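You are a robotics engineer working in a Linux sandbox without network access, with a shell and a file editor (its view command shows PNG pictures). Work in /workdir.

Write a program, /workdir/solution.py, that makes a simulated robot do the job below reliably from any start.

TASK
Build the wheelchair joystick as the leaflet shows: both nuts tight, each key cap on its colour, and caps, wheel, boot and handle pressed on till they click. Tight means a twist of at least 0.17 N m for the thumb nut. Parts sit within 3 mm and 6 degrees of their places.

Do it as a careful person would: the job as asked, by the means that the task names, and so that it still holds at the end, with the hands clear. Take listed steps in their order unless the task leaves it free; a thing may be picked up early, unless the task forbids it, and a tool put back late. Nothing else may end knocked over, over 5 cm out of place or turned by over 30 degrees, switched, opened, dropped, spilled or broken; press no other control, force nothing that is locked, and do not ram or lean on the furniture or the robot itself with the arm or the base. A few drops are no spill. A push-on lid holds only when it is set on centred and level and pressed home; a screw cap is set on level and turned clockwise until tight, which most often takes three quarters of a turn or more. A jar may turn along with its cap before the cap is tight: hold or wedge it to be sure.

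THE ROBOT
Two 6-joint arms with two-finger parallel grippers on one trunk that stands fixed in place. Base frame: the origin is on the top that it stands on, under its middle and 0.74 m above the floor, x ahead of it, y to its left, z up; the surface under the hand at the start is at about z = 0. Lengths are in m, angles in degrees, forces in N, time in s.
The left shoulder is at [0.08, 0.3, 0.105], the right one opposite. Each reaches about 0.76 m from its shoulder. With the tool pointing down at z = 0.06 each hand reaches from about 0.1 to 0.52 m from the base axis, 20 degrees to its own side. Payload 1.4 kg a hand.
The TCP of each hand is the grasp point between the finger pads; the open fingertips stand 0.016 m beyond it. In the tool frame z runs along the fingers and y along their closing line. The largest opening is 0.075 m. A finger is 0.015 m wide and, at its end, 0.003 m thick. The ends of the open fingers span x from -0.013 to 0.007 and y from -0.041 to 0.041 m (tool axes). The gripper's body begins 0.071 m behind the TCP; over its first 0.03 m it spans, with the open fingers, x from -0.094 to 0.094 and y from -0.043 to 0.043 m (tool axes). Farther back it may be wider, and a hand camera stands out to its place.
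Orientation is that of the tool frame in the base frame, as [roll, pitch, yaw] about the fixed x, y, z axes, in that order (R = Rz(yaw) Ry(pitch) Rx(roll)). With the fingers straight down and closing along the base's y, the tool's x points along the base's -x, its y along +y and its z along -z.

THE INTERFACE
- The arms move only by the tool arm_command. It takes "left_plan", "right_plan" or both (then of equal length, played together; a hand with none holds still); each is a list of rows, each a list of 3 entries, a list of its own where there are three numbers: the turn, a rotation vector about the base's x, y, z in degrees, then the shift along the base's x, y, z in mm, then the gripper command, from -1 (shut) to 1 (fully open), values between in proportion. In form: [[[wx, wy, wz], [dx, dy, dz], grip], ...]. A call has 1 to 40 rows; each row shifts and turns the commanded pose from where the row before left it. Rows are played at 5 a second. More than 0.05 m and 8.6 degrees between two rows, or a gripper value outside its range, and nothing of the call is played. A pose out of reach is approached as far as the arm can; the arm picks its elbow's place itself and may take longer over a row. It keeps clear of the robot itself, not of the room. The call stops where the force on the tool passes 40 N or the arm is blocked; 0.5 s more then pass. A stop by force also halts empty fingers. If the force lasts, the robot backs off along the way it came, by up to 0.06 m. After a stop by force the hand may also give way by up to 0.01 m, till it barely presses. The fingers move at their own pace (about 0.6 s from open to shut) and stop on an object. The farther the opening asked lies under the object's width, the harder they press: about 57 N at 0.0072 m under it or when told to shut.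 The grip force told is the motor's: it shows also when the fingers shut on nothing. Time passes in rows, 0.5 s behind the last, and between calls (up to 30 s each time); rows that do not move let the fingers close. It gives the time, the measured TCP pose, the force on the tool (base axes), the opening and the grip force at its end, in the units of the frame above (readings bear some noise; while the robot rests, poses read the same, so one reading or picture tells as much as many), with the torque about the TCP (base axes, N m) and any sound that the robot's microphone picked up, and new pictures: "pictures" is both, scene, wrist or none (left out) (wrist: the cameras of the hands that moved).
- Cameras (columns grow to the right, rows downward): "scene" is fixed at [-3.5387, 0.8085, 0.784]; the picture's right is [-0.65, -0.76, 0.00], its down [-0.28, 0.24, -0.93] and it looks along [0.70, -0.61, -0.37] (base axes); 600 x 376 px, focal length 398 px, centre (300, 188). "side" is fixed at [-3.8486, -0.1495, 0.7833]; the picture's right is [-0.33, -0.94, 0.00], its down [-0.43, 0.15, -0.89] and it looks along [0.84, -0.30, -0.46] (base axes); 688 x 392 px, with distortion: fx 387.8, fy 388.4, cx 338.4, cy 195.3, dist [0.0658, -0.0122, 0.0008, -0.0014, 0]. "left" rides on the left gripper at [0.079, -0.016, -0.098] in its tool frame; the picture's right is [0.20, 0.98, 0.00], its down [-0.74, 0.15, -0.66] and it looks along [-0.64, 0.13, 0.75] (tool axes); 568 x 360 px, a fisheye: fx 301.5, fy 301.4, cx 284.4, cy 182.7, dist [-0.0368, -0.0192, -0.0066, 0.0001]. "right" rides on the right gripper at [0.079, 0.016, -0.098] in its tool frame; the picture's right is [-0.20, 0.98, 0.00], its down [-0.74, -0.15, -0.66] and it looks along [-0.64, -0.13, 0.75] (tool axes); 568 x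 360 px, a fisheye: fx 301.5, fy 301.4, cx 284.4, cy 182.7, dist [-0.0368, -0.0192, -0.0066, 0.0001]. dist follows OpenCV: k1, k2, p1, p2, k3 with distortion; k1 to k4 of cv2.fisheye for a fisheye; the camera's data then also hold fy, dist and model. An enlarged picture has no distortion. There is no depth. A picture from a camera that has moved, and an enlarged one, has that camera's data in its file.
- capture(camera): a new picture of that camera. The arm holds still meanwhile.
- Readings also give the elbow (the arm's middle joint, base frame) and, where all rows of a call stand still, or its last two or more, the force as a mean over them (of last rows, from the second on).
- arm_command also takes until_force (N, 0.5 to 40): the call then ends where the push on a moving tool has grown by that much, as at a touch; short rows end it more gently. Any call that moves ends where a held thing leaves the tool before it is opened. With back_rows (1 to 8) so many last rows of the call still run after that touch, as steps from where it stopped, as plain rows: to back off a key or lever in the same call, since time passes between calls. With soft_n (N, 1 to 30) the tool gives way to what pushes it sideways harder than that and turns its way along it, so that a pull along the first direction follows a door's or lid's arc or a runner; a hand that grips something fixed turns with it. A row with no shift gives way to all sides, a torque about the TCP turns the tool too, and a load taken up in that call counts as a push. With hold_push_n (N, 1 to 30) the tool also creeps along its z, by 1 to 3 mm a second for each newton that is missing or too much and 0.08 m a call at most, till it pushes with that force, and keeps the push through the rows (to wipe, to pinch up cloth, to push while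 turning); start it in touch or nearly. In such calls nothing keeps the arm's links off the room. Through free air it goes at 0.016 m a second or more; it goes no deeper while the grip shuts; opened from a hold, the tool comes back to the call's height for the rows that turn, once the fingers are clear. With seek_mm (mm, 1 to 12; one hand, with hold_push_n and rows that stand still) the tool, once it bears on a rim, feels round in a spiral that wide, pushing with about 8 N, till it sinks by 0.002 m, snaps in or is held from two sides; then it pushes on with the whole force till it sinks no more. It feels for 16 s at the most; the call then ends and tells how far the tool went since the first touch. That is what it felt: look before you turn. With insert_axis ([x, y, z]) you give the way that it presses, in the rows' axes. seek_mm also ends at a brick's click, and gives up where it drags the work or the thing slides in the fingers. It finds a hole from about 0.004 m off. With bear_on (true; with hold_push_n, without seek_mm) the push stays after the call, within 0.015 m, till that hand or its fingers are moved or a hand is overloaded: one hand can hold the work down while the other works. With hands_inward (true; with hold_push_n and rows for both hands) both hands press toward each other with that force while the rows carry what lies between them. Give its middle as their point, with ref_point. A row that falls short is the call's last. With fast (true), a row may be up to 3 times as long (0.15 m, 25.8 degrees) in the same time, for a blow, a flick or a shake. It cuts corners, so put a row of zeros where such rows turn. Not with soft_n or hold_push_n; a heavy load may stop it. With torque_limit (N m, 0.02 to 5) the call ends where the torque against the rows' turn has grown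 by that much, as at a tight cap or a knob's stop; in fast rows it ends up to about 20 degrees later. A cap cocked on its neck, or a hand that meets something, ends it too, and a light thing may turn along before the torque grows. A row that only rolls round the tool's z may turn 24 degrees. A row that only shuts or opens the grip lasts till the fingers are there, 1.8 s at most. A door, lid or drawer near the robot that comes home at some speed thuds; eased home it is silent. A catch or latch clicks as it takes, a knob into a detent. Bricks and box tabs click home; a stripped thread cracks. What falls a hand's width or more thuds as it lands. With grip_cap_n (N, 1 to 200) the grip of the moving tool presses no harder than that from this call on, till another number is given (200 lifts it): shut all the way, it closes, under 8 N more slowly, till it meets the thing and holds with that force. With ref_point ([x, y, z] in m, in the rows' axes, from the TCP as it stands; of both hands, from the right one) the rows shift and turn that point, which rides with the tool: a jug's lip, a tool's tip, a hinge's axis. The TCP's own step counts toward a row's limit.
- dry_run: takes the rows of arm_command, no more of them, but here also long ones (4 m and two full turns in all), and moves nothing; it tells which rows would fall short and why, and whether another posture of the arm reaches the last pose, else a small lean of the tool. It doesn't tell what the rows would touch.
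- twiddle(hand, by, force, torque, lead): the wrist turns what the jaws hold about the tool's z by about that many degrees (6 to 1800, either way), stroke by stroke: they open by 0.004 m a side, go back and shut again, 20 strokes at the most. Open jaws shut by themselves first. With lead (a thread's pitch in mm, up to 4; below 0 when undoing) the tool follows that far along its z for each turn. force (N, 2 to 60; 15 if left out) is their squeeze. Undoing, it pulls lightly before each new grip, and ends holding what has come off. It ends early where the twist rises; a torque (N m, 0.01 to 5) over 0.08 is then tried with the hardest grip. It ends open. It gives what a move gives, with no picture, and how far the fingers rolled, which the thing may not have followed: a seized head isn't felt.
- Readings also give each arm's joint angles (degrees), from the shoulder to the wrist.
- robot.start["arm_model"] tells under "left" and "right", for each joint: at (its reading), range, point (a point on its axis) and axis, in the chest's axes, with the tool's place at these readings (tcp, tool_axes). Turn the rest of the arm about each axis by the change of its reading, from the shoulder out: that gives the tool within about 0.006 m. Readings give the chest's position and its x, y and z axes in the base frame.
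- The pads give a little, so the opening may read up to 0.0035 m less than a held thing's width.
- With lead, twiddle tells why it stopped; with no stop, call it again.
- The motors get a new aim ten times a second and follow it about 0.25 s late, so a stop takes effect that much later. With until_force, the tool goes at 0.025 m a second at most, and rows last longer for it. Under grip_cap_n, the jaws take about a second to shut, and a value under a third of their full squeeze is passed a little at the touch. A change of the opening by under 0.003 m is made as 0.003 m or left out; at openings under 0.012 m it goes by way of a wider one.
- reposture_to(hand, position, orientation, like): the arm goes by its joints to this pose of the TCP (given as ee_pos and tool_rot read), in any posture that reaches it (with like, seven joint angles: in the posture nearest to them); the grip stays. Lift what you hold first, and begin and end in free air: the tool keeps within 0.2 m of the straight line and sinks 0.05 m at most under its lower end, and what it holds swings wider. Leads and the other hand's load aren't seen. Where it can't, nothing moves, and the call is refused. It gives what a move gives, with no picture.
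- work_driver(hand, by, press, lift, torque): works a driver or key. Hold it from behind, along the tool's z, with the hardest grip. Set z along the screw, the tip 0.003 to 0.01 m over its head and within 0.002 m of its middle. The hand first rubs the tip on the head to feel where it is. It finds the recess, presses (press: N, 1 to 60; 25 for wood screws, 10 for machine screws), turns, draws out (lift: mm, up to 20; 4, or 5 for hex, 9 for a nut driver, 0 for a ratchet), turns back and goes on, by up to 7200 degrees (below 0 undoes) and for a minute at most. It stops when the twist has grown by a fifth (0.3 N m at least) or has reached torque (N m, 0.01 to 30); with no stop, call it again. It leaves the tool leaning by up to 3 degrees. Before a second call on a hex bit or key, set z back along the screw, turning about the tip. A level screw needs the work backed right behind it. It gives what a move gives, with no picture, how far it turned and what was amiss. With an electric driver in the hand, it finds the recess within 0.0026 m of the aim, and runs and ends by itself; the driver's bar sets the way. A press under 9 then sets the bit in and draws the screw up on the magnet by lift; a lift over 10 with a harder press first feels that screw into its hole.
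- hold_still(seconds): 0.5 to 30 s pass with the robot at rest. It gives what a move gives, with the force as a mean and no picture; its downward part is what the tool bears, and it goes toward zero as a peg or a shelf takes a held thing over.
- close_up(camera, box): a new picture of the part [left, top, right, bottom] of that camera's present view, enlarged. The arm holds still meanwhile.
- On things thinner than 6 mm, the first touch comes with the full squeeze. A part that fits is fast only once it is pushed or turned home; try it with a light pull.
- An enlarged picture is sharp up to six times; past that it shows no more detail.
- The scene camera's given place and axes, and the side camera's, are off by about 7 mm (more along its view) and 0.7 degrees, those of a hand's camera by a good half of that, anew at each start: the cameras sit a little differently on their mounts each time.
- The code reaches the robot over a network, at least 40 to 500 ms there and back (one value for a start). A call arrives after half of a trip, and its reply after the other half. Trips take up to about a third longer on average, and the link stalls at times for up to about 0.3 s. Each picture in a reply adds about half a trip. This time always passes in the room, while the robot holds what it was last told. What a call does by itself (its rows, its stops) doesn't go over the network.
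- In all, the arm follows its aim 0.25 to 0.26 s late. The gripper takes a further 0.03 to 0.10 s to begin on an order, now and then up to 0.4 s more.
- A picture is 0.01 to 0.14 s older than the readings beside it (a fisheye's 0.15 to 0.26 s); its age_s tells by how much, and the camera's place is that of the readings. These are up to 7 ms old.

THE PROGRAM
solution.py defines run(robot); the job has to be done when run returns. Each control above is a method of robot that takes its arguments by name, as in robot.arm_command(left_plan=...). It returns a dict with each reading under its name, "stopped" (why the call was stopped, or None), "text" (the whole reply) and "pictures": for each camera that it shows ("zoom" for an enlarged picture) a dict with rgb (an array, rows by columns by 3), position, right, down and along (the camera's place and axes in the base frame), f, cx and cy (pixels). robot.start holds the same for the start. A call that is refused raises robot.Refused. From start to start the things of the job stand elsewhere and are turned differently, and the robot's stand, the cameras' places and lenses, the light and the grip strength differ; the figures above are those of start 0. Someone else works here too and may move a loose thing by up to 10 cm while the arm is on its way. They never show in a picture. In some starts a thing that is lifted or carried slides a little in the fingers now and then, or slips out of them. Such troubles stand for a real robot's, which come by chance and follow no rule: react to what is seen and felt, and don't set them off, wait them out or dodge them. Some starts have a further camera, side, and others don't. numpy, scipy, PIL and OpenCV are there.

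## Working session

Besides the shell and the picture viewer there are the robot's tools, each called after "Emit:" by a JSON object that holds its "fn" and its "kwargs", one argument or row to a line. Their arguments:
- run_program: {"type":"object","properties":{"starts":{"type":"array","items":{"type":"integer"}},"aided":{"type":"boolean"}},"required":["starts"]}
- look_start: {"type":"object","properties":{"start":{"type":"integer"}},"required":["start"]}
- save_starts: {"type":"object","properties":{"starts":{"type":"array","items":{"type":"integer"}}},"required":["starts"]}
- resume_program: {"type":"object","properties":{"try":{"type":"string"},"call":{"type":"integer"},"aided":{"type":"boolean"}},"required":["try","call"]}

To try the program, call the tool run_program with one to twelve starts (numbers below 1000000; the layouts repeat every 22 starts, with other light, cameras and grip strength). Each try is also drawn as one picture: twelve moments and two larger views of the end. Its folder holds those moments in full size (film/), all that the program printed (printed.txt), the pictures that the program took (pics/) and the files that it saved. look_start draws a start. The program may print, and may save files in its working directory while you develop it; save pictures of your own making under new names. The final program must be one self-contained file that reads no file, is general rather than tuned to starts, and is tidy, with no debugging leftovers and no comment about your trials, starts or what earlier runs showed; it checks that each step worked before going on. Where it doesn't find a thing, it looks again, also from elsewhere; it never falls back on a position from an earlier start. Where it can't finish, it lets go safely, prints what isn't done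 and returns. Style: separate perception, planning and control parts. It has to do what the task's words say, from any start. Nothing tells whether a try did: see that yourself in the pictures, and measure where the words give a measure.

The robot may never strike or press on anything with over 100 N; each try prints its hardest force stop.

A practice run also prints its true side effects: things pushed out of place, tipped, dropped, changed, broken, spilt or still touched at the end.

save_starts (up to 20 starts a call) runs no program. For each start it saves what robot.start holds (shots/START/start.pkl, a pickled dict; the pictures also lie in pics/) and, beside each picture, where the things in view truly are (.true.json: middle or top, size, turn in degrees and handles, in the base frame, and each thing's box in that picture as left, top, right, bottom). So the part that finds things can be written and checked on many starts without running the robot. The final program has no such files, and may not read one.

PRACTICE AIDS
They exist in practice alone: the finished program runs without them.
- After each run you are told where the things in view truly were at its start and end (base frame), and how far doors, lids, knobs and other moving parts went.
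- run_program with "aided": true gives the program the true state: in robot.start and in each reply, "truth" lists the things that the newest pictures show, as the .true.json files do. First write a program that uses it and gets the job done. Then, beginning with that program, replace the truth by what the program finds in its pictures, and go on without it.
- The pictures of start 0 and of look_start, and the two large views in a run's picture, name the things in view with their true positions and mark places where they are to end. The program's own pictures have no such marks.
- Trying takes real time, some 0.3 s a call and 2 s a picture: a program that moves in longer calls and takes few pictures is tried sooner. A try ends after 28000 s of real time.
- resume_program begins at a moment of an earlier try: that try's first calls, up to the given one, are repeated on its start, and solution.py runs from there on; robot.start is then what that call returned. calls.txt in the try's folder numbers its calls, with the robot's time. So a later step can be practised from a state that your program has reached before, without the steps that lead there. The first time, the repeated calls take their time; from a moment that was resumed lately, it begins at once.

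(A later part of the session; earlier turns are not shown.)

```bash
cd /workdir && cat src/f_planning2.py src/g_control.py
```

```text
BENCH_BEARINGS = range(-75, 40, 3)
ELBOW_ROOM = 0.16


def around(arm, bearing, radius, yaw=0.0):
    """A level pose on the table round an arm's base, turned by a yaw from pointing straight away from it."""
    return flat_pose(*arm.linkage.base[:2], bearing) @ flat_pose(radius, 0, yaw)


def polar(arm, frame):
    """A pose's bearing and radius round an arm's base, and its yaw from pointing straight away from it."""
    x, y = frame[:2, 3] - arm.linkage.base[:2]
    bearing = np.arctan2(y, x) / DEG
    return bearing, np.hypot(x, y), wrap(yaw_of(frame) - bearing)


def seating_ways(kind, yaw):
    """The ways to take a part from which it can be seated with the hand at a yaw in its frame."""
    return [way for way in UPRIGHT if not kind.period or (way[0] - yaw) % kind.period == 0]


def aligned(hold, step):
    """The hold of a part that repeats as it turns, renamed so that the hand has the step's yaw in the part's frame."""
    off = yaw_of(inverse(hold) @ DOWN) - step.yaw
    return hold @ about("z", off - (wrap(off, step.kind.period) if step.kind.period else 0))


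def is_bench(world, frame):
    """Whether the right arm can do every step with the case at this place."""
    arm = world.arms[0]
    _, radius, yaw = polar(arm, frame)
    if not 0.255 < radius < 0.325 or abs(yaw) > 27:
        return False
    works = [(x * MM, 0.064, roll) for x in STUDS for roll in (-80, -40, 0, 40, 80)] + [(0.03, 0.132, 0)]
    for x, height, roll in works:
        angles = reach(arm, levelled(frame) @ flat_pose(x, 0, roll, height - frame[2, 3]) @ DOWN, 1.0)
        if angles is None or clearance(world, arm, angles, hand_points(0.04), world.things) < 12 * MM:
            return False
    return True


def room_round(room_at, kind, frame):
    return room_at(apply(frame, kind.skin[::2])).min()


def benches(world):
    """Places at which to build, each with what speaks against it, the best first.

    A part by the arm's base is taken with the hand leaning outward, so the bench should not stand before it.
    """
    arm, room_at, rated = world.arms[0], world.free_space(world.built), []
    close = [bearing for bearing, radius, _ in (polar(arm, thing.pose) for thing in world.loose) if radius < 0.14]
    for bearing, radius, yaw in itertools.product(BENCH_BEARINGS, (0.265, 0.277, 0.29, 0.305), (0, -10, 10, -20, 20)):
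        frame = around(arm, bearing, radius, yaw)
        room = room_round(room_at, CASE, frame)
        if room > 16 * MM:
            cost = 6 * max(1 - room / (65 * MM), 0) ** 2 + (yaw / 25) ** 2 + max(bearing - 10, 0) / 40
            cost += sum(4 * max(1 - abs(other - bearing) / 45, 0) for other in close)
            rated.append((cost + abs(radius - 0.29) * 8, frame))
    return sorted(rated, key=lambda entry: entry[0])


def spots(world, arm, thing, kind):
    """Free places within an arm's easy reach, each with what speaks against it, the best first."""
    room_at, rated = world.free_space(world.group(thing)), []
    for bearing, radius in itertools.product(range(-100, 100, 4), np.arange(0.22, 0.41, 0.02)):
        place = around(arm, bearing, radius)
        if room_at(place[:3, 3]) < 25 * MM:
            continue
        for yaw in range(-180, 180, 20 if kind.long else 30):
            frame = place @ about("z", yaw)
            room = room_round(room_at, kind, frame)
            if room > (13 if kind.long else 16) * MM:
                cost = 4 * max(1 - room / (55 * MM), 0) ** 2 + ((radius - 0.3) / 0.09) ** 2
                cost += 0.7 * distance(frame, thing.pose) + ((yaw / 70) ** 2 if kind in (CASE, COVER, BOARD) else 0)
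                rated.append((cost, frame))
    return sorted(rated, key=lambda entry: entry[0])


class Station:
    """Where a thing may be put: the kind that it stands as there, rated places, and a test that a place must pass."""

    def __init__(self, kind, places, test=None):
        self.kind, self.places = kind, places
        self.passes = functools.lru_cache(maxsize=None)(lambda index: test is None or test(places[index][1]))

    def best_place(self, world, thing, grasp):
        """The best place at which the thing can be set down in a grasp, with its cost."""
        best, tried = (np.inf, None), 0
        for index, (cost, frame) in enumerate(self.places):
            if cost >= best[0] or tried > (25 if best[1] is not None else 150):
                break
            angles = reach(grasp.arm, frame @ grasp.tool, 5.0)
            if angles is not None and cost + (angles[5] / (130 * DEG)) ** 2 < best[0] and self.passes(index):
                tried += 1
                best = min(best, (cost + grasp_cost(world, thing, grasp, frame), frame), key=lambda entry: entry[0])
        return best

    def transfers(self, world, thing):
        """Ways to take the thing with either arm and set it down here: grasp, grasp as set down, and place."""
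        for ways in (UPRIGHT, LEANING) if self.kind is thing.kind else (RIGHTING,):
            options = []
            for arm in world.arms:
                for cost, grasp in grasps_for(world, thing, [arm], ways)[:12]:
                    if sum(option[1].arm is arm for option in options) < 3:
                        setting = grasp if self.kind is thing.kind else grasp.righted(thing.kind)
                        total, frame = self.best_place(world, thing, setting)
                        options += [(cost + total, grasp, setting, frame)] * (frame is not None)
            yield from (option[1:] for option in sorted(options, key=lambda option: option[0]))


def offers(world, thing, grasps, frame):
    """Whether one of these grasps would work well with the thing at a place."""
    return any(grasp_cost(world, thing, grasp, frame) < 2.0 for grasp in grasps)


def stations(world, thing, ways):
    """Where to move a thing so that the right hand can take it in one of these ways; the case goes on to a bench.

    Each station lies a stage farther from that goal than the one before; they end at the stage that it has reached.
    """
    right, kind = world.arms[0], thing.kind
    if kind is CASE:
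        yield Station(CASE, benches(world), functools.partial(is_bench, world))
    wanted = [(right, kind.upright, ways)] + [(right, kind, RIGHTING)] * (kind is not kind.upright)
    for stage, (arm, standing, how) in enumerate(wanted + [(arm, kind, UPRIGHT) for arm in world.arms]):
        grasps = [Grasp(arm, standing, standing.grips[0], yaw, lean) for yaw, lean in how
                  if yaw in standing.grips[0].yaws]
        test = functools.partial(offers, world, thing, grasps)
        if (stage or kind is CASE) and test(thing.pose):
            return
        yield Station(standing, spots(world, arm, thing, standing), test)


def clearings(world, thing, ways):
    """What keeps a thing from being moved on: parts, each with a station at which it is out of the way."""
    def far_from(places, *frames):
        return [entry for entry in places if all(distance(entry[1], frame) > ELBOW_ROOM for frame in frames)]

    empty, case = world.with_only(thing), world.part(CASE)
    plans = (plan for station in stations(empty, thing, ways) for plan in station.transfers(empty, thing))
    for grasp, setting, place in itertools.islice(plans, 3):
        for other in (other for other in world.loose if other is not thing):
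            pair = world.with_only(thing, other)
            if (grasp_cost(pair, thing, grasp, thing.pose) + grasp_cost(pair, thing, setting, place) == np.inf
                    or room_round(pair.free_space(world.group(thing)), thing.kind, place) < 18 * MM):
                for arm in world.arms:
                    yield other, Station(other.kind, far_from(spots(world, arm, other, other.kind), thing.pose, place))
    if thing is not case and distance(case.pose, thing.pose) < 2 * ELBOW_ROOM:
        yield case, Station(CASE, far_from(benches(world), case.pose, thing.pose), functools.partial(is_bench, world))


# ======================================================================================================================
# Control: moving one arm
# ======================================================================================================================

class Arm:
    """One arm with its gripper and camera. Poses given to it and read from it are true ones, not the motors'."""

    def __init__(self, robot, name):
        self.robot, self.name, self.reply = robot, name, robot.start
        self.linkage = Linkage(robot.start["arm_model"][name], np.array(robot.start["chest position"]))
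        self.lens = Picture(robot.start["pictures"][name])
        self.calibration = Calibration(self.linkage, inverse(self.told) @ self.lens.told)
        self.aim, self.opening, self.pushed, self.sag = self.told, OPEN, np.zeros(3), 0.0
        self.held = self.hold = None
        self.parked, self.sounds = False, ""

    def read(self, what):
        return np.array(self.reply[f"{self.name}_{what}"], float)

    @property
    def told(self):
        return pose(self.read("ee_pos"), Rotation.from_euler("xyz", self.read("tool_rot"), degrees=True).as_matrix())

    @property
    def width(self):
        return max(float(self.read("width")), 0.0)

    @property
    def angles(self):
        return self.linkage.angles(self.told)

    @property
    def tool(self):
        return self.calibration.true_tool(self.angles)

    @property
    def aim_angles(self):
        return self.linkage.angles(self.aim)

    @property
    def aimed(self):
        return self.calibration.true_tool(self.aim_angles)

    @property
    def poised(self):
        """The aim at which the tool stays where it is without bearing on anything."""
        return shift(z=self.sag) @ self.tool

    @property
    def load(self):
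        """Where the held part is."""
        return self.tool @ self.hold

    @property
    def headroom(self):
        """How high over the table the held part's lowest point is."""
        return apply(self.load, self.held.kind.corners)[:, 2].min()

    def outline_points(self):
        points = hand_points(self.opening or self.width)
        return np.r_[points, apply(self.hold, self.held.kind.skin)] if self.held else points

    def note(self, reply):
        """Keeps a reply's readings. Tells why the move ended early, if it did."""
        self.reply, self.parked = reply, False
        self.sounds += str(reply.get("heard", ""))
        log(self.name, "reply", note(self))  # DEBUG
        trouble = reply["stopped"] or next((key for key in reply if "out of reach" in key), None)
        if trouble:
            self.aim, self.pushed = self.told, np.zeros(3)
        if self.held and self.width < 0.4 * self.held.kind.grips[0].width:
            thing, self.held = self.held, None
            thing.lose(self.load)
            raise Setback(f"the {thing.kind.name} slipped out of the fingers")
        return trouble

    def rows(self, aims):
        steps = (step_between(a, b) for a, b in zip([self.aim, *aims], aims))
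        return [[(step[:3] / DEG).tolist(), (step[3:] / MM).tolist(), 2 * self.opening / OPEN - 1] for step in steps]

    def can_follow(self, path):
        """Asks the robot whether a path of motor angles keeps clear of the robot itself."""
        picks = np.unique(np.linspace(0, len(path) - 1, 30).round().astype(int))
        reply = self.robot.dry_run(**{f"{self.name}_plan": self.rows([self.linkage.tool(path[k]) for k in picks])})
        log("dry", reply["text"][:200])  # DEBUG
        return "would fall short" not in reply["text"]

    def play(self, aims, **options):
        """Plays one row for each motor pose."""
        for first in range(0, len(aims), 40):
            reply = self.robot.arm_command(**{f"{self.name}_plan": self.rows(aims[first:first + 40])}, **options)
            self.aim = aims[first:first + 40][-1]
            trouble = self.note(reply)
            if trouble:
                return trouble
        return None

    def follow(self, path, pace=1.0, rest=3):
        """Follows a path of motor angles, starting and ending gently, then rests for some rows."""
        path = np.array([self.aim_angles] + list(path))
        tools = [self.linkage.tool(angles) for angles in path]
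        steps = np.array([step_between(a, b) for a, b in zip(tools, tools[1:])])
        lengths = np.maximum(np.linalg.norm(steps[:, 3:], axis=1) / 0.03, np.linalg.norm(steps[:, :3], axis=1) / 0.12)
        marks = np.r_[0, np.cumsum(lengths / pace + 1e-9)]
        ramp = [0.25, 0.5, 0.75] if marks[-1] > 2 else []
        rows = np.r_[ramp, np.ones(int(np.ceil(max(marks[-1] - 2 * sum(ramp), 0)))), ramp[::-1]]
        times = np.cumsum(rows) / rows.sum() * marks[-1]
        aims = [self.linkage.tool(np.array([np.interp(t, marks, column) for column in path.T])) for t in times]
        return self.play(aims + aims[-1:] * rest)

    def slide(self, goal, pace=0.35):
        """Moves the tool's aim in a straight line."""
        path = straight(self, self.aimed, goal)
        if path is None:
            raise Setback("a straight move is out of reach")
        if self.follow(path, pace):
            raise Setback("the hand was stopped")

    def guide(self, goal):
        """Moves the tool by what it lacks to a pose, which makes up for how it trails its aim."""
        if distance(self.tool, self.aimed) > 14 * MM:
            raise Setback("the hand does not follow its aim")
        self.slide(nudge(self.aimed, step_between(self.tool, goal)))

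    def settle(self, goal, sideways, upward=1.5 * MM):
        """Brings the tool to a pose, judged at the fingertips or under the held part. Tells how much too high it is."""
        points = apply(self.hold, self.held.kind.box[::2]) if self.held else np.array([(0, 0, 16 * MM)])
        self.guide(goal)
        for left in range(5, -1, -1):
            miss = apply(goal, points) - apply(self.tool, points)
            log("   miss", miss.mean(0) / MM, np.linalg.norm(miss[:, :2], axis=1).max() / MM)  # DEBUG
            there = np.linalg.norm(miss[:, :2], axis=1).max() < sideways and abs(miss[:, 2].mean()) < upward
            if there or not left or self.tool[2, 3] - self.aimed[2, 3] > 8 * MM:
                self.sag = max(self.aimed[2, 3] - self.tool[2, 3] - 2 * MM, 0.0)
                return -miss[:, 2].mean()
            self.slide(nudge(self.aimed, np.r_[0, 0, step_between(self.tool, goal)[2], miss.mean(0)]))

    def lift(self, rise):
        """Draws the hand up and back along its fingers; at the end of its reach it also draws in."""
        inward = unit((self.linkage.base - self.aimed[:3, 3]) * (1, 1, 0))
        rise = np.clip(TRAVEL_HEIGHT - self.aimed[2, 3], 0, rise)
        goals = (pose(inward * drawn) @ above(self.aimed, rise) for drawn in np.arange(0, 0.08, 0.005))
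        self.slide(next((goal for goal in goals if straight(self, self.aimed, goal)), self.aimed))

    def lower(self):
        """Lowers the held part till it rests on something."""
        while self.headroom > 0.7 * MM and self.tool[2, 3] - self.aimed[2, 3] < 7 * MM:
            self.slide(shift(z=-min(self.headroom + 2.5 * MM, 7 * MM)) @ self.aimed, 0.15)

    def push(self, angles, force, rest=2, slant=0.0):
        """Ramps to a downward push with the arm in a posture. The slant is its sideways share, as a vector."""
        goal, rise = force * (np.array([0, 0, -1.0]) + slant), force + self.pushed[2]
        levels = np.linspace(self.pushed, goal, 2 + int(max(rise / 4, -rise / 8)))[1:]
        aims = [self.linkage.tool(self.calibration.pushing(angles, level)) for level in levels]
        self.pushed = goal
        return self.play(aims + aims[-1:] * rest)

    def twist(self, path, torque):
        """Follows a path under the present push till the twist rises. Tells whether it did."""
        aims = [self.linkage.tool(self.calibration.pushing(angles, self.pushed)) for angles in path]
        return self.play(aims + aims[-1:] * 2, torque_limit=torque)

    def ease(self, path):
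        """Takes the push off, at the posture of a path that the arm has got to."""
        self.push(min(path, key=lambda angles: abs(angles[5] - self.angles[5])), 0, 1)

    def shut(self, force=FULL_GRIP):
        self.opening = 0.0
        self.play([self.aim] * 2, grip_cap_n=force)

    def open(self, opening):
        """Lets go of what is held, and opens the fingers."""
        self.held, self.opening = None, min(opening, OPEN)
        self.play([self.aim] * 2, grip_cap_n=FULL_GRIP)

    def snap(self, points=None):
        """A picture from the hand's camera: the whole view, or enlarged round some points."""
        box = None
        if points is not None:
            self.lens.camera = self.tool @ self.calibration.mount
            pixels = np.clip(self.lens.pixels(points), 0, self.lens.size)
            low, high = pixels.min(0) - 20, pixels.max(0) + 20
            side = max((high - low).max(), 90)
            if side < 300:
                corner = np.clip((low + high - side) / 2, 0, self.lens.size - side - 1)
                box = [int(value) for value in np.r_[corner, corner + side]]
        if box is None:
            picture = Picture(self.robot.capture(camera=self.name)["pictures"][self.name])
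        else:
            picture = Picture(self.robot.close_up(camera=self.name, box=box)["pictures"]["zoom"])
        picture.calibration, picture.opening, picture.told_tool = self.calibration, self.width, self.told
        picture.load = (self.held.kind.pieces, self.hold) if self.held else None
        self.calibration.place(picture)
        if self.calibration.table_colour is not None:
            weigh_light(picture)
        return picture
```

```bash
cd /workdir && cat src/h_handling.py
```

```text
# ======================================================================================================================
# Control: looking round, taking things and setting them down
# ======================================================================================================================

VIEWS = [(0.29, 0.135, 8, 0, 80), (0.16, 0.22, 25, 15, 0), (0.17, 0.14, 5, 0, 35),
         (0.28, 0.135, 8, 0, -80), (0.16, 0.22, 25, -15, 0), (0.17, 0.14, 5, 0, -35)]
FAR_VIEWS = [(0.42, 0.115, 15, 0, 40), (0.37, 0.115, 0, 0, -80), (0.46, 0.12, 28, 0, 85), (0.42, 0.115, 15, 0, -95)]
FAR_BEARINGS = np.linspace(10, 80, 8)
INNER_BEARINGS = np.linspace(0, 100, 11)
OUTER_BEARINGS = {"right": np.linspace(-15, -90, 6), "left": (-15, -30, -45)}
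MARGIN = 15 * MM


class Hands:
    """Both arms at work on the table."""

    def __init__(self, robot):
        self.right, self.left = self.arms = Arm(robot, "right"), Arm(robot, "left")
        self.world = World(self.arms)

    def travel(self, arm, goal, margin=MARGIN):
        path = next(filter(arm.can_follow, itertools.islice(routes(self.world, arm, goal, margin), 12)), None)
        if path is None:
            raise Setback("there is no free way for the hand")
        if arm.follow(path, 0.6 if arm.held else 1.0):
            reached = np.abs(np.array(path) - arm.angles).max(1).argmin()
            arm.follow(path[reached::-1][:5], 0.5)
            raise Setback("the hand was stopped on its way")

    def free_stances(self, arm, stances, margin):
        for goal in stances:
            angles = reach(arm, goal)
            if angles is not None and clearance(self.world, arm, angles, arm.outline_points()) >= margin:
                yield goal

    def park(self, arm):
        if not arm.parked:
            stances = [stance(arm, bearing, 0.15, 0.16, 10) for bearing in (-25, -15, -5, 5, 15)]
            self.travel(arm, next(self.free_stances(arm, stances, MARGIN), stances[-1]))
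            arm.parked = True

    def make_way_for(self, arm):
        self.park(self.left if arm is self.right else self.right)

    def look_round(self, arm, bearings, views=VIEWS, margin=MARGIN):
        """Pictures from many postures along a ring round the arm's base."""
        pictures = []
        for bearing, (radius, *rest) in zip(bearings, itertools.cycle(views)):
            stances = [stance(arm, bearing, radius - shorter, *rest) for shorter in (0, 0.04, 0.08, 0.14)]
            for goal in itertools.islice(self.free_stances(arm, stances, margin), 1):
                with contextlib.suppress(Setback):
                    self.travel(arm, goal, margin)
                    pictures.append(arm.snap())
        return pictures

    def calibrate_arms(self):
        """Each arm looks over the middle first, and swings outward only as far as it has seen the table go."""
        world, pictures = self.world, []
        self.right.slide(stance(self.right, 0, 0.25, 0.14, 5), 0.6)
        for arm, margin in ((self.right, MARGIN), (self.left, 40 * MM)):
            escape = way_out(world, arm, margin)
            if escape:
                arm.follow(escape, 0.5)
            own = self.look_round(arm, INNER_BEARINGS, VIEWS, margin)
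            learn_hand(arm.calibration, own)
            pictures += own
            world.leaflet = find_leaflet(calibrate(pictures))
            self.park(arm)
        world.learn_table(Chart(pictures, world.fixtures))
        for arm in self.arms:
            pictures += self.look_round(arm, OUTER_BEARINGS[arm.name])
            self.park(arm)
        return pictures

    def survey(self):
        """Calibrates both arms and finds the leaflet, the parts and the bare table."""
        world, pictures = self.world, self.calibrate_arms()
        world.leaflet = find_leaflet(calibrate(pictures))
        missing = self.find_parts(PARTS, pictures)
        self.refine(pictures)
        for arm in self.arms:
            pictures += self.look_round(arm, FAR_BEARINGS, FAR_VIEWS)
            self.park(arm)
        self.refine(pictures)
        missing = self.find_parts(missing, pictures)
        world.learn_table(Chart(pictures, world.fixtures))
        world.things += [Thing(kind, shift(0.3), lost=True) for kind in missing]
        log("found", [(thing.kind.name, thing.pose[:3, 3] / MM, thing.lost) for thing in world.things])  # DEBUG

    def find_parts(self, kinds, pictures):
        """Notes the parts that the pictures show. Gives the kinds that they do not."""
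        world, missing = self.world, []
        chart = Chart(pictures, world.fixtures)
        for kind in kinds:
            thing = find(chart, RESTING[kind], world.things)
            if thing:
                world.things.append(thing)
            else:
                missing.append(kind)
        return missing

    def refine(self, pictures):
        """Calibrates again with the parts as marks of known height, and fits the parts anew."""
        world, before = self.world, [picture.camera for picture in pictures]
        world.leaflet = find_leaflet(calibrate(pictures, anchors_of(world.things, pictures)))
        for thing in world.things:
            for view in best_views(pictures, thing.pose, thing.kind, 1):
                thing.pose = view.camera @ inverse(before[pictures.index(view)]) @ thing.pose
            rest_on_table(thing, pictures, world.bodies(thing))

    def look_near(self, arm, frame):
        """Pictures of the table round a place."""
        self.make_way_for(arm)
        arm.opening = arm.opening if arm.held else OPEN
        bearing = np.clip(-np.sign(arm.linkage.base[1]) * polar(arm, frame)[0], -80, 85)
        return self.look_round(arm, bearing + np.array([20, 5, 10, -20, -5, -10]))

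    def review(self, pictures):
        """Checks that the loose things in these pictures are still where they were."""
        held = [arm.held for arm in self.arms]
        for thing in self.world.loose:
            if thing not in held and len(best_views(pictures, thing.pose, thing.kind, 3)) == 3:
                fit = verify(pictures, thing.kind, thing.pose, self.world.bodies(thing))
                log("   review", thing.kind.name, step_between(thing.pose, fit.pose) / U, fit.support, fit.weakest)  # DEBUG
                thing.lost = not fit.good(0.35) or distance(fit.pose, thing.pose) > 4 * MM

    def views_for(self, thing):
        """More and more pictures: first round where a thing was, then all over the table with both cameras."""
        yield []
        nearer = min(self.arms, key=lambda arm: polar(arm, thing.pose)[1] - (0.1 if arm is self.right else 0))
        yield self.look_near(nearer, thing.pose)
        for arm in self.arms:
            self.make_way_for(arm)
            yield self.look_round(arm, [*INNER_BEARINGS, *OUTER_BEARINGS[arm.name]])
            yield self.look_round(arm, FAR_BEARINGS, FAR_VIEWS)

    def search(self, thing, pictures):
        """Looks for a lost thing, beginning with the given pictures."""
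        world, group = self.world, self.world.group(thing)
        kinds = [merged(group)] if len(group) > 1 else RESTING[thing.kind.upright]
        held = [arm.held for arm in self.arms]
        known = [other for other in world.built + world.loose if other not in group + held]
        for more in self.views_for(thing):
            pictures += more
            found = find(Chart(pictures, world.fixtures), kinds, known) if pictures else None
            if found:
                rest_on_table(found, pictures, [other.body for other in known])
                world.move(thing, found.pose)
                thing.kind, thing.lost = thing.kind if thing.built else found.kind, False
                log("FOUND", thing.kind.name, thing.pose[:3, 3] / MM, yaw_of(thing.pose))  # DEBUG
                return
        raise Setback(f"the {thing.kind.upright.name} is nowhere to be seen")

    def measure(self, arm, thing, picture=None):
        """Where a thing stands by the hand's camera. If it is not there, it is lost, with all that is built on it."""
        picture = picture or arm.snap(apply(thing.pose, thing.kind.box))
        first, (shape, own) = self.world.group(thing)[0], self.world.sight(thing)
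        fit = follow_up(picture, shape, shift(z=-first.pose[2, 3]) @ thing.pose, self.world.bodies(*own, arm.held))
        log("   look", thing.kind.name, step_between(thing.pose, fit.pose) / U, fit.support, fit.weakest, fit.length / MM, "z", fit.pose[2, 3] / MM); show(picture, shape.pieces, fit)  # DEBUG
        if not fit.good():
            first.lost = True
            raise Setback(f"the {thing.kind.name} is not where it was")
        return fit.pose

    def look_at(self, arm, thing, picture=None):
        self.world.move(thing, self.measure(arm, thing, picture))

    def check_hold(self, arm, picture=None, lifted=True):
        """Measures how the held part sits in the fingers. Tells whether it could."""
        picture, shape = picture or arm.snap(apply(arm.load, arm.held.kind.box)), self.world.sight(arm.held)[0]
        fit = refit_in_hand(picture, shape, arm.hold, self.world.bodies(*self.world.group(arm.held)), lifted)
        if fit.good(0.35):
            arm.hold = fit.pose
            picture.load = shape.pieces, arm.hold
        return fit.good(0.35)

    def close_on(self, thing, grasp):
        """Brings the open fingers, which are close by, round a thing and shuts them."""
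        arm, goal = grasp.arm, levelled(thing.pose) @ grasp.tool
        if arm.settle(goal, 1.0 * MM) > 3 * MM:
            self.world.failed_grasps.append((grasp, goal, BLOCKED))
            raise Setback(f"something keeps the fingers from the {thing.kind.name}")
        height = arm.tool[2, 3]
        arm.shut(grasp.grip.force)
        if not 0.55 * grasp.grip.width < arm.width < grasp.grip.width + 3 * MM:
            arm.open(grasp.opening)
            raise Setback(f"the fingers did not close on the {thing.kind.name}")
        if arm.tool[2, 3] > height + 0.5 * MM:  # The arm has crept up, and may have lifted the thing.
            arm.slide(shift(z=height - arm.tool[2, 3] - 3 * MM) @ arm.aimed, 0.15)
        planned, found = inverse(grasp.tool), inverse(arm.tool) @ levelled(thing.pose)
        arm.held, arm.hold = thing, nudge(planned, step_between(planned, found) * (0, 1, 0, 1, 0, 1))

    def approach(self, thing, grasp):
        """Takes the open hand to just over a thing."""
        self.make_way_for(grasp.arm)
        grasp.arm.opening = grasp.opening
        self.travel(grasp.arm, above(levelled(thing.pose) @ grasp.tool, grasp.rise))

    def descend(self, thing, grasp):
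        for rise in (grasp.rise - 8 * MM, 7 * MM):
            grasp.arm.guide(above(levelled(thing.pose) @ grasp.tool, rise))

    def take(self, thing, grasp):
        log("TAKE", thing.kind.name, thing.pose[:3, 3] / MM, grasp.arm.name, grasp.yaw, grasp.lean, grasp.opening / MM)  # DEBUG
        self.approach(thing, grasp)
        self.look_at(grasp.arm, thing)
        self.descend(thing, grasp)
        self.close_on(thing, grasp)
        self.check_hold(grasp.arm, lifted=False)
        grasp.arm.lift(28 * MM)

    def put(self, grasp, place):
        """Sets the held thing down on the table: level if the hand can make up for how it sits, else just gently."""
        arm, thing = grasp.arm, grasp.arm.held
        log("PUT", thing.kind.name, place[:3, 3] / MM, yaw_of(place))  # DEBUG
        lowest = apply(place @ grasp.tool @ arm.hold, thing.kind.corners)[:, 2].min()
        try:
            self.travel(arm, shift(z=25 * MM - lowest) @ place @ grasp.tool)
        except Setback:
            self.world.failed_grasps.append((grasp, place @ grasp.tool, BLOCKED))
            raise
        seen = self.check_hold(arm)
        goal = place @ inverse(arm.hold)
        if seen and list(self.free_stances(arm, [shift(z=3 * MM) @ goal], -2 * MM)):
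            arm.settle(shift(z=4.5 * MM) @ goal, 3 * MM, 3 * MM)
        arm.lower()
        log("   down", arm.headroom / MM)  # DEBUG
        if seen and arm.headroom > 5 * MM:
            raise Setback(f"something lies under the {thing.kind.name}")
        self.world.move(thing, flat_pose(*arm.load[:2, 3], yaw_of(arm.load)))
        arm.open(grasp.opening)
        arm.lift(grasp.rise)
        self.look_at(arm, thing)

    def carry(self, thing, station):
        """Moves a thing to a station. Tells whether it could."""
        for grasp, setting, place in station.transfers(self.world, thing):
            if self.can_take(thing, grasp):
                self.take(thing, grasp)
                if station.kind is not thing.kind:
                    thing.kind, grasp.arm.hold = station.kind, grasp.arm.hold @ thing.kind.rest
                self.put(setting, place)
                return True
        return False

    def can_take(self, thing, grasp):
        """Whether there is a way into a grasp that the robot itself finds clear."""
        self.make_way_for(grasp.arm)
        tool, arm = levelled(thing.pose) @ grasp.tool, grasp.arm
        arm.opening = grasp.opening
        descent = straight(arm, above(tool, grasp.rise), tool)
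        ways = itertools.islice(routes(self.world, arm, above(tool, grasp.rise), MARGIN), 3)
        if descent and any(arm.can_follow(path + descent) for path in ways):
            return True
        self.world.failed_grasps.append((grasp, tool, np.inf))
        return False

    def advance(self, thing, ways):
        """Makes one move toward the right hand's being able to take a thing in one of these ways."""
        refused = None
        while refused != len(self.world.failed_grasps):
            refused = len(self.world.failed_grasps)
            moves = itertools.chain(((thing, station) for station in stations(self.world, thing, ways)),
                                    clearings(self.world, thing, ways))
            if any(self.carry(*move) for move in moves):
                return
        raise Setback(f"the {thing.kind.upright.name} cannot be brought within reach")

    def set_aside(self, arm):
        """Puts down whatever the hand holds, at a free place close by."""
        thing = arm.held
        thing.pose = thing.pose if thing.built else levelled(arm.load)
        station = Station(thing.kind, spots(self.world, arm, thing, thing.kind))
        grasp = Grasp(arm, thing.kind, thing.kind.grips[0], 0, 0)
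        for grasp.tool in (inverse(arm.hold), levelled(inverse(arm.hold) @ DOWN) @ DOWN):
            place = station.best_place(self.world, thing, grasp)[1]
            if place is not None:
                return self.put(grasp, place)
        raise Setback(f"there is no room for the {thing.kind.name}")

    def back_off(self):
        """Lifts the hands from where they were at work. A part that is in its seat stays there."""
        for arm in (arm for arm in self.arms if not arm.parked):
            if arm.opening == 0 and (not arm.held or arm.held.built and arm.held.kind is not CASE):
                arm.open(arm.width + 10 * MM)
            arm.lift(0.06)

    def recover(self, look):
        """Finds what is lost and puts down what is held; after a setback it first looks where it happened."""
        pictures = []
        if look:
            self.back_off()
            arm = self.right if self.left.parked else self.left
            pictures = self.look_near(arm, arm.tool)
            self.review(pictures)
        for thing in (thing for thing in self.world.things if thing.lost):
            self.search(thing, pictures)
        for arm in (arm for arm in self.arms if arm.held):
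            self.set_aside(arm)
```

```bash
cd /workdir && cat src/i_job.py; cat dev/x_full.py dev/harness.py; cat dev/fuzz.py; cat /tmp/t9.py
```

```text
# ======================================================================================================================
# The job
# ======================================================================================================================

TRIES, MOVES = 10, 8
PROBES = 1.2 * MM * np.array([(0, 0), (0, 1), (0, -1), (1, 0), (-1, 0), (1, 1), (-1, 1), (-1, -1), (1, -1),
                              (0, -2), (0, 2), (2, 0), (-2, 0)])
PRESSES = (12, 20, 27, 33)
PITCH, SWING = 1 * MM, 100
RUNNING_PUSH, TIGHTENING_PUSH = 12, 17
SLANT = 0.15  # The push on a nut slants toward the middle of the case, which would tip under a push on its end.
SNUG_TWIST, LEAST_TWIST, FULL_TWIST = 0.15, 0.24, 0.30


class Job(Hands):
    """The steps of the leaflet. The right hand does them; the left one brings what lies on its side."""

    def __init__(self, robot):
        super().__init__(robot)
        self.seated = {}
        self.done = []  # DEBUG

    def persist(self, step):
        for attempt in range(TRIES):
            try:
                self.recover(look=attempt > 0)
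                self.place_case()
                self.do(step)
                return
            except Setback as setback:
                print(f"Setback with the {step.kind.name}: {setback}.")
                log("SETBACK", setback)  # DEBUG
        raise Setback(f"the {step.kind.name} could not be fitted")

    def place_case(self):
        """Sees to it that the case stands where the right arm can do every step."""
        case = self.world.part(CASE)
        for _ in range(MOVES):
            if is_bench(self.world, case.pose):
                return
            self.advance(case, seating_ways(CASE, 0))
        raise Setback("the case cannot be brought to a place to build at")

    def fetch(self, step):
        """Gets a step's part into the right hand, in a grasp with which it can be seated."""
        world, arm, kind, ways = self.world, self.right, step.kind, seating_ways(step.kind, step.yaw)
        for _ in range(MOVES):
            things = [thing for thing in world.loose if thing.kind.upright is kind]
            direct = [(cost, grasp, thing) for thing in things if thing.kind is kind
                      for cost, grasp in grasps_for(world, thing, [arm], ways)[:4] if not grasp.grip.astride]
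            for _, grasp, thing in sorted(direct, key=lambda entry: entry[0]):
                if self.can_take(thing, grasp):
                    self.take(thing, grasp)
                    arm.hold = aligned(arm.hold, step)
                    return thing
            self.advance(min(things, key=lambda thing: polar(arm, thing.pose)[1]), ways)
        raise Setback(f"the {kind.name} cannot be brought within reach")

    def do(self, step):
        log("STEP", step.kind.name)  # DEBUG
        arm, thing = self.right, self.seated.get(step)
        if thing is None or not thing.built:
            if step.kind.long:
                self.sight_host(step)
            thing = self.seated[step] = self.fetch(step)
            self.seat(step)
        else:
            self.return_to_seat(step)
        if step.fastening and not thing.fast:
            (self.screw if step.fastening == "screw" else self.press)(step)
            thing.fast = True
        if arm.held:
            arm.open(max(arm.width, step.kind.grips[0].width) + 10 * MM)
            arm.lift(step.kind.high[2] - step.kind.grips[0].tips[2] + 14 * MM)
        self.confirm(step)

    def come_beside(self, step, hold):
        """Takes the hand over a seat, and so far to one side that a held part does not hide it."""
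        seat = levelled(self.world.part(step.host).pose @ step.seat)
        goals = [seat @ shift(0, side * step.aside, step.clear + 6 * MM) @ inverse(hold) for side in (-1, 1)]
        self.travel(self.right, next(self.free_stances(self.right, goals, MARGIN), goals[1]))

    def sight_host(self, step):
        """Measures the host before a part is fetched that hides it. The hand comes the same way, for its backlash."""
        arm, host, tool = self.right, self.world.part(step.host), step.kind.grips[0].tool(step.yaw)
        self.make_way_for(arm)
        arm.opening = OPEN
        self.come_beside(step, inverse(tool) @ shift(z=-8 * MM))
        arm.slide(levelled(host.pose @ step.seat) @ shift(z=step.clear + 14 * MM) @ tool)
        self.look_at(arm, host, arm.snap())

    def seat(self, step):
        """Lines the held part up with its seat by sight, and lowers it there."""
        world, arm, host = self.world, self.right, self.world.part(step.host)
        seat = step.seat

        def over(height, x=0.0, y=0.0):
            return levelled(host.pose @ seat) @ shift(x, y, height) @ inverse(arm.hold)

        self.come_beside(step, arm.hold)
        self.check_hold(arm)
        if tilt_of(inverse(arm.hold) @ DOWN) > 12:
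            raise Setback(f"the {step.kind.name} has turned in the fingers")
        seen = self.measure(arm, host, arm.snap())
        if not step.kind.long or distance(seen, host.pose) > 3 * MM or abs(yaw_of(inverse(seen) @ host.pose)) > 1:
            world.move(host, seen)
        if step.spigot:
            owner, pieces = step.spigot
            seat = inverse(host.pose) @ find_spigot(arm.snap(apply(host.pose @ seat, pieces[0].points)), pieces,
                                                    host.pose @ seat, world.bodies(world.part(owner), arm.held))
        arm.settle(over(step.clear + 5 * MM), 1.5 * MM, 2.5 * MM)
        arm.settle(over(step.mouth + 4 * MM), 1.0 * MM, 2 * MM)
        picture = arm.snap()
        self.check_hold(arm, picture)
        if not step.kind.long:
            self.look_at(arm, host, picture)
        arm.sounds = ""
        for probe in PROBES @ about("z", step.yaw)[:2, :2].T:
            arm.settle(over(step.mouth + 3 * MM, *probe), 0.45 * MM, 2 * MM)
            if self.sink(step, (host.pose @ seat)[2, 3]):
                arm.held.pose, arm.held.built = levelled(host.pose @ seat) @ shift(z=step.rest), True
                return
            arm.slide(shift(z=over(step.mouth + 4 * MM)[2, 3] - arm.aimed[2, 3]) @ arm.aimed)
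        arm.slide(shift(z=step.clear - step.mouth + 3 * MM) @ arm.aimed)
        raise Setback(f"the {step.kind.name} does not go into its seat")

    def sink(self, step, level):
        """Lowers the held part by stages. Where it sticks it is pushed lightly, and more firmly once it has entered.

        Tells whether it got to where it rests.
        """
        arm = self.right
        stages = np.linspace(step.mouth + 3 * MM, step.rest - 0.5 * MM, 2 + int((step.mouth - step.rest) / (7 * MM)))
        for height in level + stages[1:]:
            arm.slide(shift(z=height - arm.load[2, 3]) @ arm.aimed, 0.15)
            log("   sunk to", (arm.load[2, 3] - level) / MM, "of", (height - level) / MM)  # DEBUG
            posture = arm.aim_angles
            for force in (4, 9):
                entered = arm.load[2, 3] < level + step.mouth - 3 * MM
                if (arm.load[2, 3] > height + 1.5 * MM and (entered or force == 4)
                        or force == 4 and height == level + stages[-1]):
                    arm.push(posture, force)
                    arm.push(posture, 0)
                    log("   felt", force, (arm.load[2, 3] - level) / MM)  # DEBUG
            if arm.load[2, 3] > max(height + 2.4 * MM, level + step.home) and "snap" not in arm.sounds:
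                return False
        return True

    def look_at_seated(self, step, spread):
        """Measures the host and the part in its seat. Tells how far the part is from where it belongs."""
        arm, host, thing = self.right, self.world.part(step.host), self.seated[step]
        picture = arm.snap()
        if not thing.kind.long:
            self.look_at(arm, host, picture)
        fit = refit(picture, thing.kind, thing.pose, self.world.bodies(thing), spread)
        log("   seated", thing.kind.name, step_between(host.pose @ step.seat, fit.pose) / U, fit.support, fit.weakest); show(picture, thing.kind.pieces, fit)  # DEBUG
        if not fit.good(0.4):
            if not thing.fast:
                thing.lose(thing.pose)
            raise Setback(f"the {thing.kind.name} is not in its seat")
        return fit.pose

    def seat_grasp(self, step, yaw):
        grip = copy.copy(step.kind.grips[0])
        grip.force = FULL_GRIP
        return Grasp(self.right, step.kind, grip, yaw, 0, 11 * MM)

    def return_to_seat(self, step):
        """Goes back to a part that is in its seat, and grips it anew if it is not yet fast."""
        thing, grasp = self.seated[step], self.seat_grasp(step, step.yaw)
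        self.approach(thing, grasp)
        if step.fastening and not thing.fast:
            thing.pose = self.look_at_seated(step, (0.2, 0.2, 0.01, 1, 1, 1))
            self.descend(thing, grasp)
            self.close_on(thing, grasp)

    def press(self, step):
        """Pushes the held part down, harder by stages, till it has clicked."""
        arm = self.right
        arm.shut()
        posture = arm.angles
        for force in PRESSES:
            if arm.push(posture, force) or "snap" in arm.sounds:
                break
        arm.push(posture, 0)
        if "snap" not in arm.sounds:
            raise Setback(f"the {step.kind.name} did not click")

    def screw(self, step):
        """Runs the held nut down stroke by stroke till it is snug, then tightens it."""
        arm, nut, snug = self.right, self.seated[step], False
        slant = SLANT * unit((self.world.part(CASE).pose - nut.pose)[:3, 3] * (1, 1, 0))
        for _ in range(30):
            if snug and self.tighten(slant):
                return
            snug = not snug and self.stroke(step, slant)
            self.swing_back(step, 30 if snug else SWING)
            nut.pose = levelled(self.look_at_seated(step, (0.2, 0.2, 0.01, 1.5, 1.5, 0.1)))
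            self.close_on(nut, self.seat_grasp(step, self.hand_yaw(nut) - 3))
        raise Setback("the nut does not get tight")

    def swing_back(self, step, yaw):
        """Lets go of the nut and turns the hand back, its fingertips kept off the cover."""
        arm, nut, grasp = self.right, self.seated[step], self.seat_grasp(step, 0)
        arm.open(grasp.opening)
        rise = max((nut.pose @ grasp.tool)[2, 3] - arm.tool[2, 3], 0)
        arm.follow(turning(arm, shift(z=rise) @ arm.aimed, nut.pose[:3, 3], self.hand_yaw(nut) - yaw))

    def hand_yaw(self, thing):
        return yaw_of(inverse(thing.pose) @ self.right.tool @ DOWN)

    def stroke(self, step, slant):
        """Turns the nut as far as the wrist goes, pressing down to keep the case still. Tells whether it got snug."""
        arm, nut = self.right, self.seated[step]
        start = self.hand_yaw(nut)
        path = turning(arm, arm.poised, arm.load[:3, 3], start + SWING, PITCH * (start + SWING) / 360)
        arm.push(path[0], RUNNING_PUSH, 1, slant)
        snug = arm.twist(path[1:], SNUG_TWIST)
        arm.ease(path)
        height = nut.pose[2, 3] - (self.world.part(step.host).pose @ step.seat)[2, 3]
        nut.pose = shift(z=-min(PITCH * (start - self.hand_yaw(nut)) / 360, height)) @ nut.pose
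        log("   stroke", start, self.hand_yaw(nut), "height", height / MM, snug)  # DEBUG
        return bool(snug)

    def tighten(self, slant):
        """Turns the nut by small steps under a firm push while reading the twist. Tells whether it got tight."""
        arm, twists = self.right, [0.0, 0.0]
        path = turning(arm, arm.poised, arm.load[:3, 3], 50, step=4)
        for angles in path:
            stopped = arm.push(angles, TIGHTENING_PUSH, 3, slant)
            twists.append(float(arm.read("wrist_torque")[2]))
            if stopped or twists[-1] >= FULL_TWIST or LEAST_TWIST <= twists[-1] < twists[-3] + 0.015:
                break
        arm.ease(path)
        log("   twists", np.array(twists[2:]))  # DEBUG
        return min(twists[-2:]) >= LEAST_TWIST or twists[-1] >= FULL_TWIST

    def confirm(self, step):
        """Checks in a picture that the part sits in its place."""
        host, thing = self.world.part(step.host), self.seated[step]
        thing.pose = host.pose @ step.seat @ pose(rotation=(inverse(host.pose) @ thing.pose)[:3, :3])
        found = self.look_at_seated(step, (0.5, 0.5, 2, 2, 2, 0.3 if step.fastening else 1.5))
        if np.linalg.norm(found[:3, 3] - thing.pose[:3, 3]) > 2.8 * MM:
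            raise Setback(f"the {thing.kind.name} is not quite home")

    def leave(self):
        """Puts down anything that is still held and takes both hands clear."""
        for thing in self.world.things:
            thing.lost = False
        for action in (self.back_off, functools.partial(self.recover, look=False)):
            with contextlib.suppress(Setback):
                action()
        for arm in self.arms:
            with contextlib.suppress(Setback):
                if arm.held:
                    arm.lower()
                    arm.open(OPEN)
                    arm.lift(0.06)
                self.park(arm)


def run(robot):
    job, left = Job(robot), list(STEPS)
    try:
        job.survey()
        while left:
            job.persist(left[0])
            left.pop(0)
    except (Setback, robot.Refused) as trouble:
        print(f"Stopped: {trouble}. Not done: {', '.join(step.kind.name for step in left)}.")
    job.leave()
    if not left:
        print("The joystick is built.")
def rel(job):
    """true poses of the parts in the true case frame"""
    T = job.right.robot.truth
    if not T.get('joystick case'): return
    c, yaw, tilt = T['joystick case'][0]
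    log('   REL', [(n, apply(inverse(flat_pose(c[0], c[1], yaw)), e[0]).round(1).tolist(), round(wrap(e[1] - yaw), 1), e[2]) for n, l in T.items() for e in l if np.linalg.norm(e[0][:2] - c[:2]) < 95 and n != 'joystick case'])
def run(robot):
    if RESUME:
        job = resume(robot, RESUME)
    else:
        job = Job(Recorder(robot))
    left = STEPS[len(job.done):][:COUNT]
    try:
        if not RESUME:
            job.survey(); dump_state(job)
        while left:
            job.persist(left[0]); job.done.append(left.pop(0).kind.name); rel(job)
            seated, job.seated = job.seated, {}
            job.seated_list = [seated.get(step) for step in STEPS]; dump_state(job); job.seated = seated
    except (Setback, robot.Refused) as trouble:
        print(f"Stopped: {trouble}. Not done: {', '.join(step.kind.name for step in left)}.")
        log(traceback.format_exc())
    except Exception:
        print(traceback.format_exc()[-600:]); log(traceback.format_exc()); return
    job.leave()
    print('calls', _LOG['n'], 'clock', job.right.reply['clock'], 'cpu', round(time.process_time()))
# ---- development harness (not in the final file)
import os, pickle, time, traceback, glob, json
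cv2.setNumThreads(1)
np.set_printoptions(precision=2, suppress=True, linewidth=250)
U = np.repeat([DEG, MM], 3)
_LOG = {'f': None, 'n': 0}
def log(*a):
    s = ' '.join(f'{x:.3f}' if isinstance(x, (float, np.floating)) else str(x) for x in a)
    if _LOG['f']: _LOG['f'].write(f"[{_LOG['n']}] {s}\n"); _LOG['f'].flush()
    elif not _LOG.get('quiet'): print(s)
def note(arm):
    r = arm.reply
    extra = {k: v for k, v in r.items() if not k.startswith(('left_', 'right_', 'chest', 'left j', 'right j')) and k not in ('head pan, tilt', 'text', 'pictures', 'truth', 'clock', 'stopped', 'arm_model')}
    return f"t={r['clock']} z={arm.tool[2,3]/MM:.1f} lag={step_between(arm.aim, arm.told)/U} F={arm.read('force')} Tz={arm.read('wrist_torque')} w={arm.width/MM:.0f} gf={arm.read('grasp_force')} stop={r['stopped']} {extra or ''}"
class Recorder:
    def __init__(s, robot, first=0):
        s.robot, s.start, s.Refused = robot, robot.start, robot.Refused
        s.f = open('calls.pkl', 'wb'); _LOG['f'] = open('log.txt', 'w'); _LOG['n'] = first; s.truth = {}
        pickle.dump(('start', {}, robot.start), s.f); s.last = robot.start
    def watch(s, r):
        used = set()
        gap = lambda t: min([np.linalg.norm(e[0] - np.array(t['centre']) / MM) for e in s.truth.get(t['name'], [])], default=0)
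        for t in sorted(r.get('truth', []), key=gap) if isinstance(r, dict) else []:
            if 'ball' in t['name']: continue
            c = np.array(t['centre']) / MM; same = s.truth.setdefault(t['name'], [])
            many = 3 if 'cap' in t['name'] else 2 if 'nut' in t['name'] else 1
            near = min((e for e in same if id(e) not in used), key=lambda e: np.linalg.norm(e[0] - c), default=None)
            if near is None or (len(same) < many and np.linalg.norm(near[0] - c) > 10): same.append([c, t['yaw'], t['tilt']]); used.add(id(same[-1])); continue
            used.add(id(near))
            if np.linalg.norm(near[0] - c) > 0.7 or abs(near[2] - t['tilt']) > 1.5 or abs(wrap(near[1] - t['yaw'])) > 1.5:
                log('      TRUTH', t['name'], c, 'yaw', t['yaw'], 'tilt', t['tilt'], 'moved', c - near[0]); near[:] = c, t['yaw'], t['tilt']
    def __getattr__(s, name):
        def call(**k):
            _LOG['n'] += 1
            r = getattr(s.robot, name)(**k); s.last = r
            pickle.dump((name, k, r), s.f); s.f.flush()
            s.watch(r)
            return r
        return call
class Replay:
    class Refused(Exception): pass
    def __init__(s, folder):
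        s.f = open(folder + '/calls.pkl', 'rb'); s.start = pickle.load(s.f)[2]
    def __getattr__(s, name):
        def call(**k):
            n, _, r = pickle.load(s.f); _LOG['n'] += 1; s.last = r
            if n != name: raise EOFError(f'replay diverged at {_LOG["n"]}: {n} vs {name}')
            return r
        return call
def calls(folder):
    f = open(folder + '/calls.pkl', 'rb')
    while True:
        try: yield pickle.load(f)
        except EOFError: return
ALLKINDS = lambda: {v.name: v for v in list(globals().values()) + list(CAPS.values()) + [k for v in globals().values() if isinstance(v, dict) for l in v.values() if isinstance(l, (list, tuple)) for k in l] if isinstance(v, Kind)}
class _P(pickle.Pickler):
    def persistent_id(s, o):
        if isinstance(o, Kind): return ('kind', o.name)
        if isinstance(o, (Recorder, Replay)): return ('robot', 0)
        if isinstance(o, type) and globals().get(o.__name__) is o: return ('class', o.__name__)
        if isinstance(o, dict) and 'pictures' in o and o['pictures']: return ('reply', {k: v for k, v in o.items() if k != 'pictures'})
def dump_state(job, name=None):
    name = name or f"state_{_LOG['n']}.pkl"
    with open(name, 'wb') as f: _P(f).dump(job)
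    log('STATE', name)
def load_state(path, robot):
    class L(pickle.Unpickler):
        def persistent_load(s, i): return {'kind': lambda: ALLKINDS()[i[1]], 'robot': lambda: robot, 'class': lambda: globals()[i[1]], 'reply': lambda: i[1]}[i[0]]()
    job = L(open(path, 'rb')).load(); job.world.failed_grasps = [e for e in getattr(job.world, 'failed_grasps', []) if not isinstance(e[0], Arm)]
    return job
def resume(robot, path):
    job = load_state('/workdir/runs/' + path, Recorder(robot, int(path.split('_')[-1][:-4])))
    for a in job.arms: a.pushed = np.zeros(3); a.__dict__.setdefault('sag', 0.0)
    for t in job.world.things: t.__dict__.setdefault('fast', False)
    return job
def truth(job, *names):
    r = job.right.robot.last
    return [(t['name'], t['centre'], t['yaw'], t['tilt'], t['foot_top_z']) for t in r.get('truth', []) if not names or any(n in t['name'] for n in names)]
def overlay(pic,scene,gain=1.6,up=1,all_=False):
    im=(255*(pic.rgb/255.)**(1/gain)).astype('uint8'); im=cv2.resize(im,None,fx=up,fy=up,interpolation=cv2.INTER_CUBIC)
    for k,(pieces,fr) in enumerate(scene):
        if all_:
            for pc in pieces:
                a,b=pc.outline(apply(inverse(fr),pic.camera[:3,3]))
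                for p,q in zip(a,b):
                    uv=(pic.pixels(apply(fr,np.linspace(p,q,6)))+.5)*up-.5; cv2.polylines(im,[np.int32(np.clip(uv,-3e3,3e3)*16)],False,(255,0,255),1,cv2.LINE_AA,4)
        else:
            P=visible_outline(pic,pieces,fr,scene[:k]+scene[k+1:])[0]
            if len(P):
                for u in (pic.pixels(P)+.5)*up-.5: cv2.circle(im,tuple(np.int32(u*16)),12,[(255,0,255),(0,255,255),(255,255,0),(0,255,0)][k%4],-1,cv2.LINE_AA,4)
    return im

def show(pic,pieces,fit):
    if _LOG['f']:
        _LOG['k']=_LOG.get('k',0)+1
        cv2.imwrite(f"ov_{_LOG['n']}_{_LOG['k']}.jpg",overlay(pic,[(pieces,fit.pose)]+[r for r in pic.riders if r[0] is not pieces])[...,::-1])
exec(open('/workdir/dev/sim.py').read().split("if __name__")[0])
import traceback
RUNS=[d for d in sorted(glob.glob('/workdir/runs/03[4-9]_*')+glob.glob('/workdir/runs/04*')) if states(d)]
def make(seed):
    rng=np.random.default_rng(seed); lay=seed%22
    own=[d for d in RUNS if int(d.split('start')[1])%22==lay]
    if not own: return None,None,None
    d=own[rng.integers(len(own))]; job=load_state(states(d)[0],None); w=job.world
    if any(t.lost for t in w.things): return None,None,None
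    other=load_state(states(RUNS[rng.integers(len(RUNS))])[0],None)
    for a,b in zip(job.arms,other.arms):
        a.calibration.values[:12]=b.calibration.values[:12]; a.sag=0
    off=flat_pose(*rng.normal(0,3*MM,2),rng.normal(0,0.4))
    for t in w.things: t.pose=off@t.pose@flat_pose(*rng.normal(0,0.5*MM,2),rng.uniform(0,360) if not t.kind.period else rng.normal(0,0.5))
    return job,rng,d
def disturb(job,rng,kind):
    w=job.world; t=[t for t in w.things if t.kind.upright is kind and (kind is CASE or not t.built)][0]; room_at=w.free_space([t])
    for _ in range(40):
        a=rng.uniform(0,2*np.pi); f=shift(*(rng.uniform(.05,.1)*np.array([np.cos(a),np.sin(a)])))@t.pose@about('z',rng.normal(0,10))
        r=min(polar(arm,f)[1] for arm in job.arms)
        if room_round(room_at,t.kind,f)>12*MM and 0.1<r<0.6 and f[0,3]>0.05 and least_gap(apply(f,t.kind.skin),w.fixtures)>0.03:
            t.pose=f; job.out.append(f'[moved {kind.name} {(f[:2,3]/MM).round()}]'); return
def fuzz(seed):
    job,rng,d=make(seed)
    if job is None: return
    job.__class__=Sim; job.out=[]; t0=time.time()
    for a in job.arms: a.__class__=SimArm
    when=rng.integers(-1,11) if rng.random()<.7 else None
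    try:
        if when==-1: disturb(job,rng,CASE)
        for i,step in enumerate(STEPS):
            if i==when: disturb(job,rng,step.kind)
            job.place_case(); job.do(step)
        res='ok'
    except Setback as e: res='FAIL '+str(e)
    except Exception: res='CRASH '+traceback.format_exc()[-400:]
    print(seed,d[14:],res,f'{time.time()-t0:.0f}s',len(job.world.failed_grasps),' '.join(job.out),flush=True)
    return job
if __name__=='__main__':
    for seed in range(int(sys.argv[1]),int(sys.argv[2]),int(sys.argv[3])): fuzz(seed)
exec(open("/workdir/dev/fuzz.py").read().rsplit("if __name__",1)[0])
old=Sim.travel
def travel(s,arm,goal,margin=MARGIN):
    try: old(s,arm,goal,margin)
    except Setback:
        w=s.world; pts=arm.outline_points()
        print('from',arm.aimed[:3,3]/MM,arm.aim_angles/DEG,'limits',arm.linkage.limits.T/DEG)
        for (path,across),dt in zip(ways_over(arm,goal,TRAVEL_HEIGHT,WINDING),WINDING):
            room=np.array([(*gaps(w,arm,a,pts),apply(arm.calibration.true_tool(a),pts)[:,2].min()-10*MM) for a in across])/MM
            k=room[:,1].argmin(); P=apply(arm.calibration.true_tool(across[k]),pts)
            if dt[1][0][0]==0: print(dt[0][1],room.min(0),k,across[k]/DEG,least_gap(P,[w.mast])/MM,least_gap(P,[w.pedestals['right']])/MM)
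        raise
Sim.travel=travel
fuzz(134)
```

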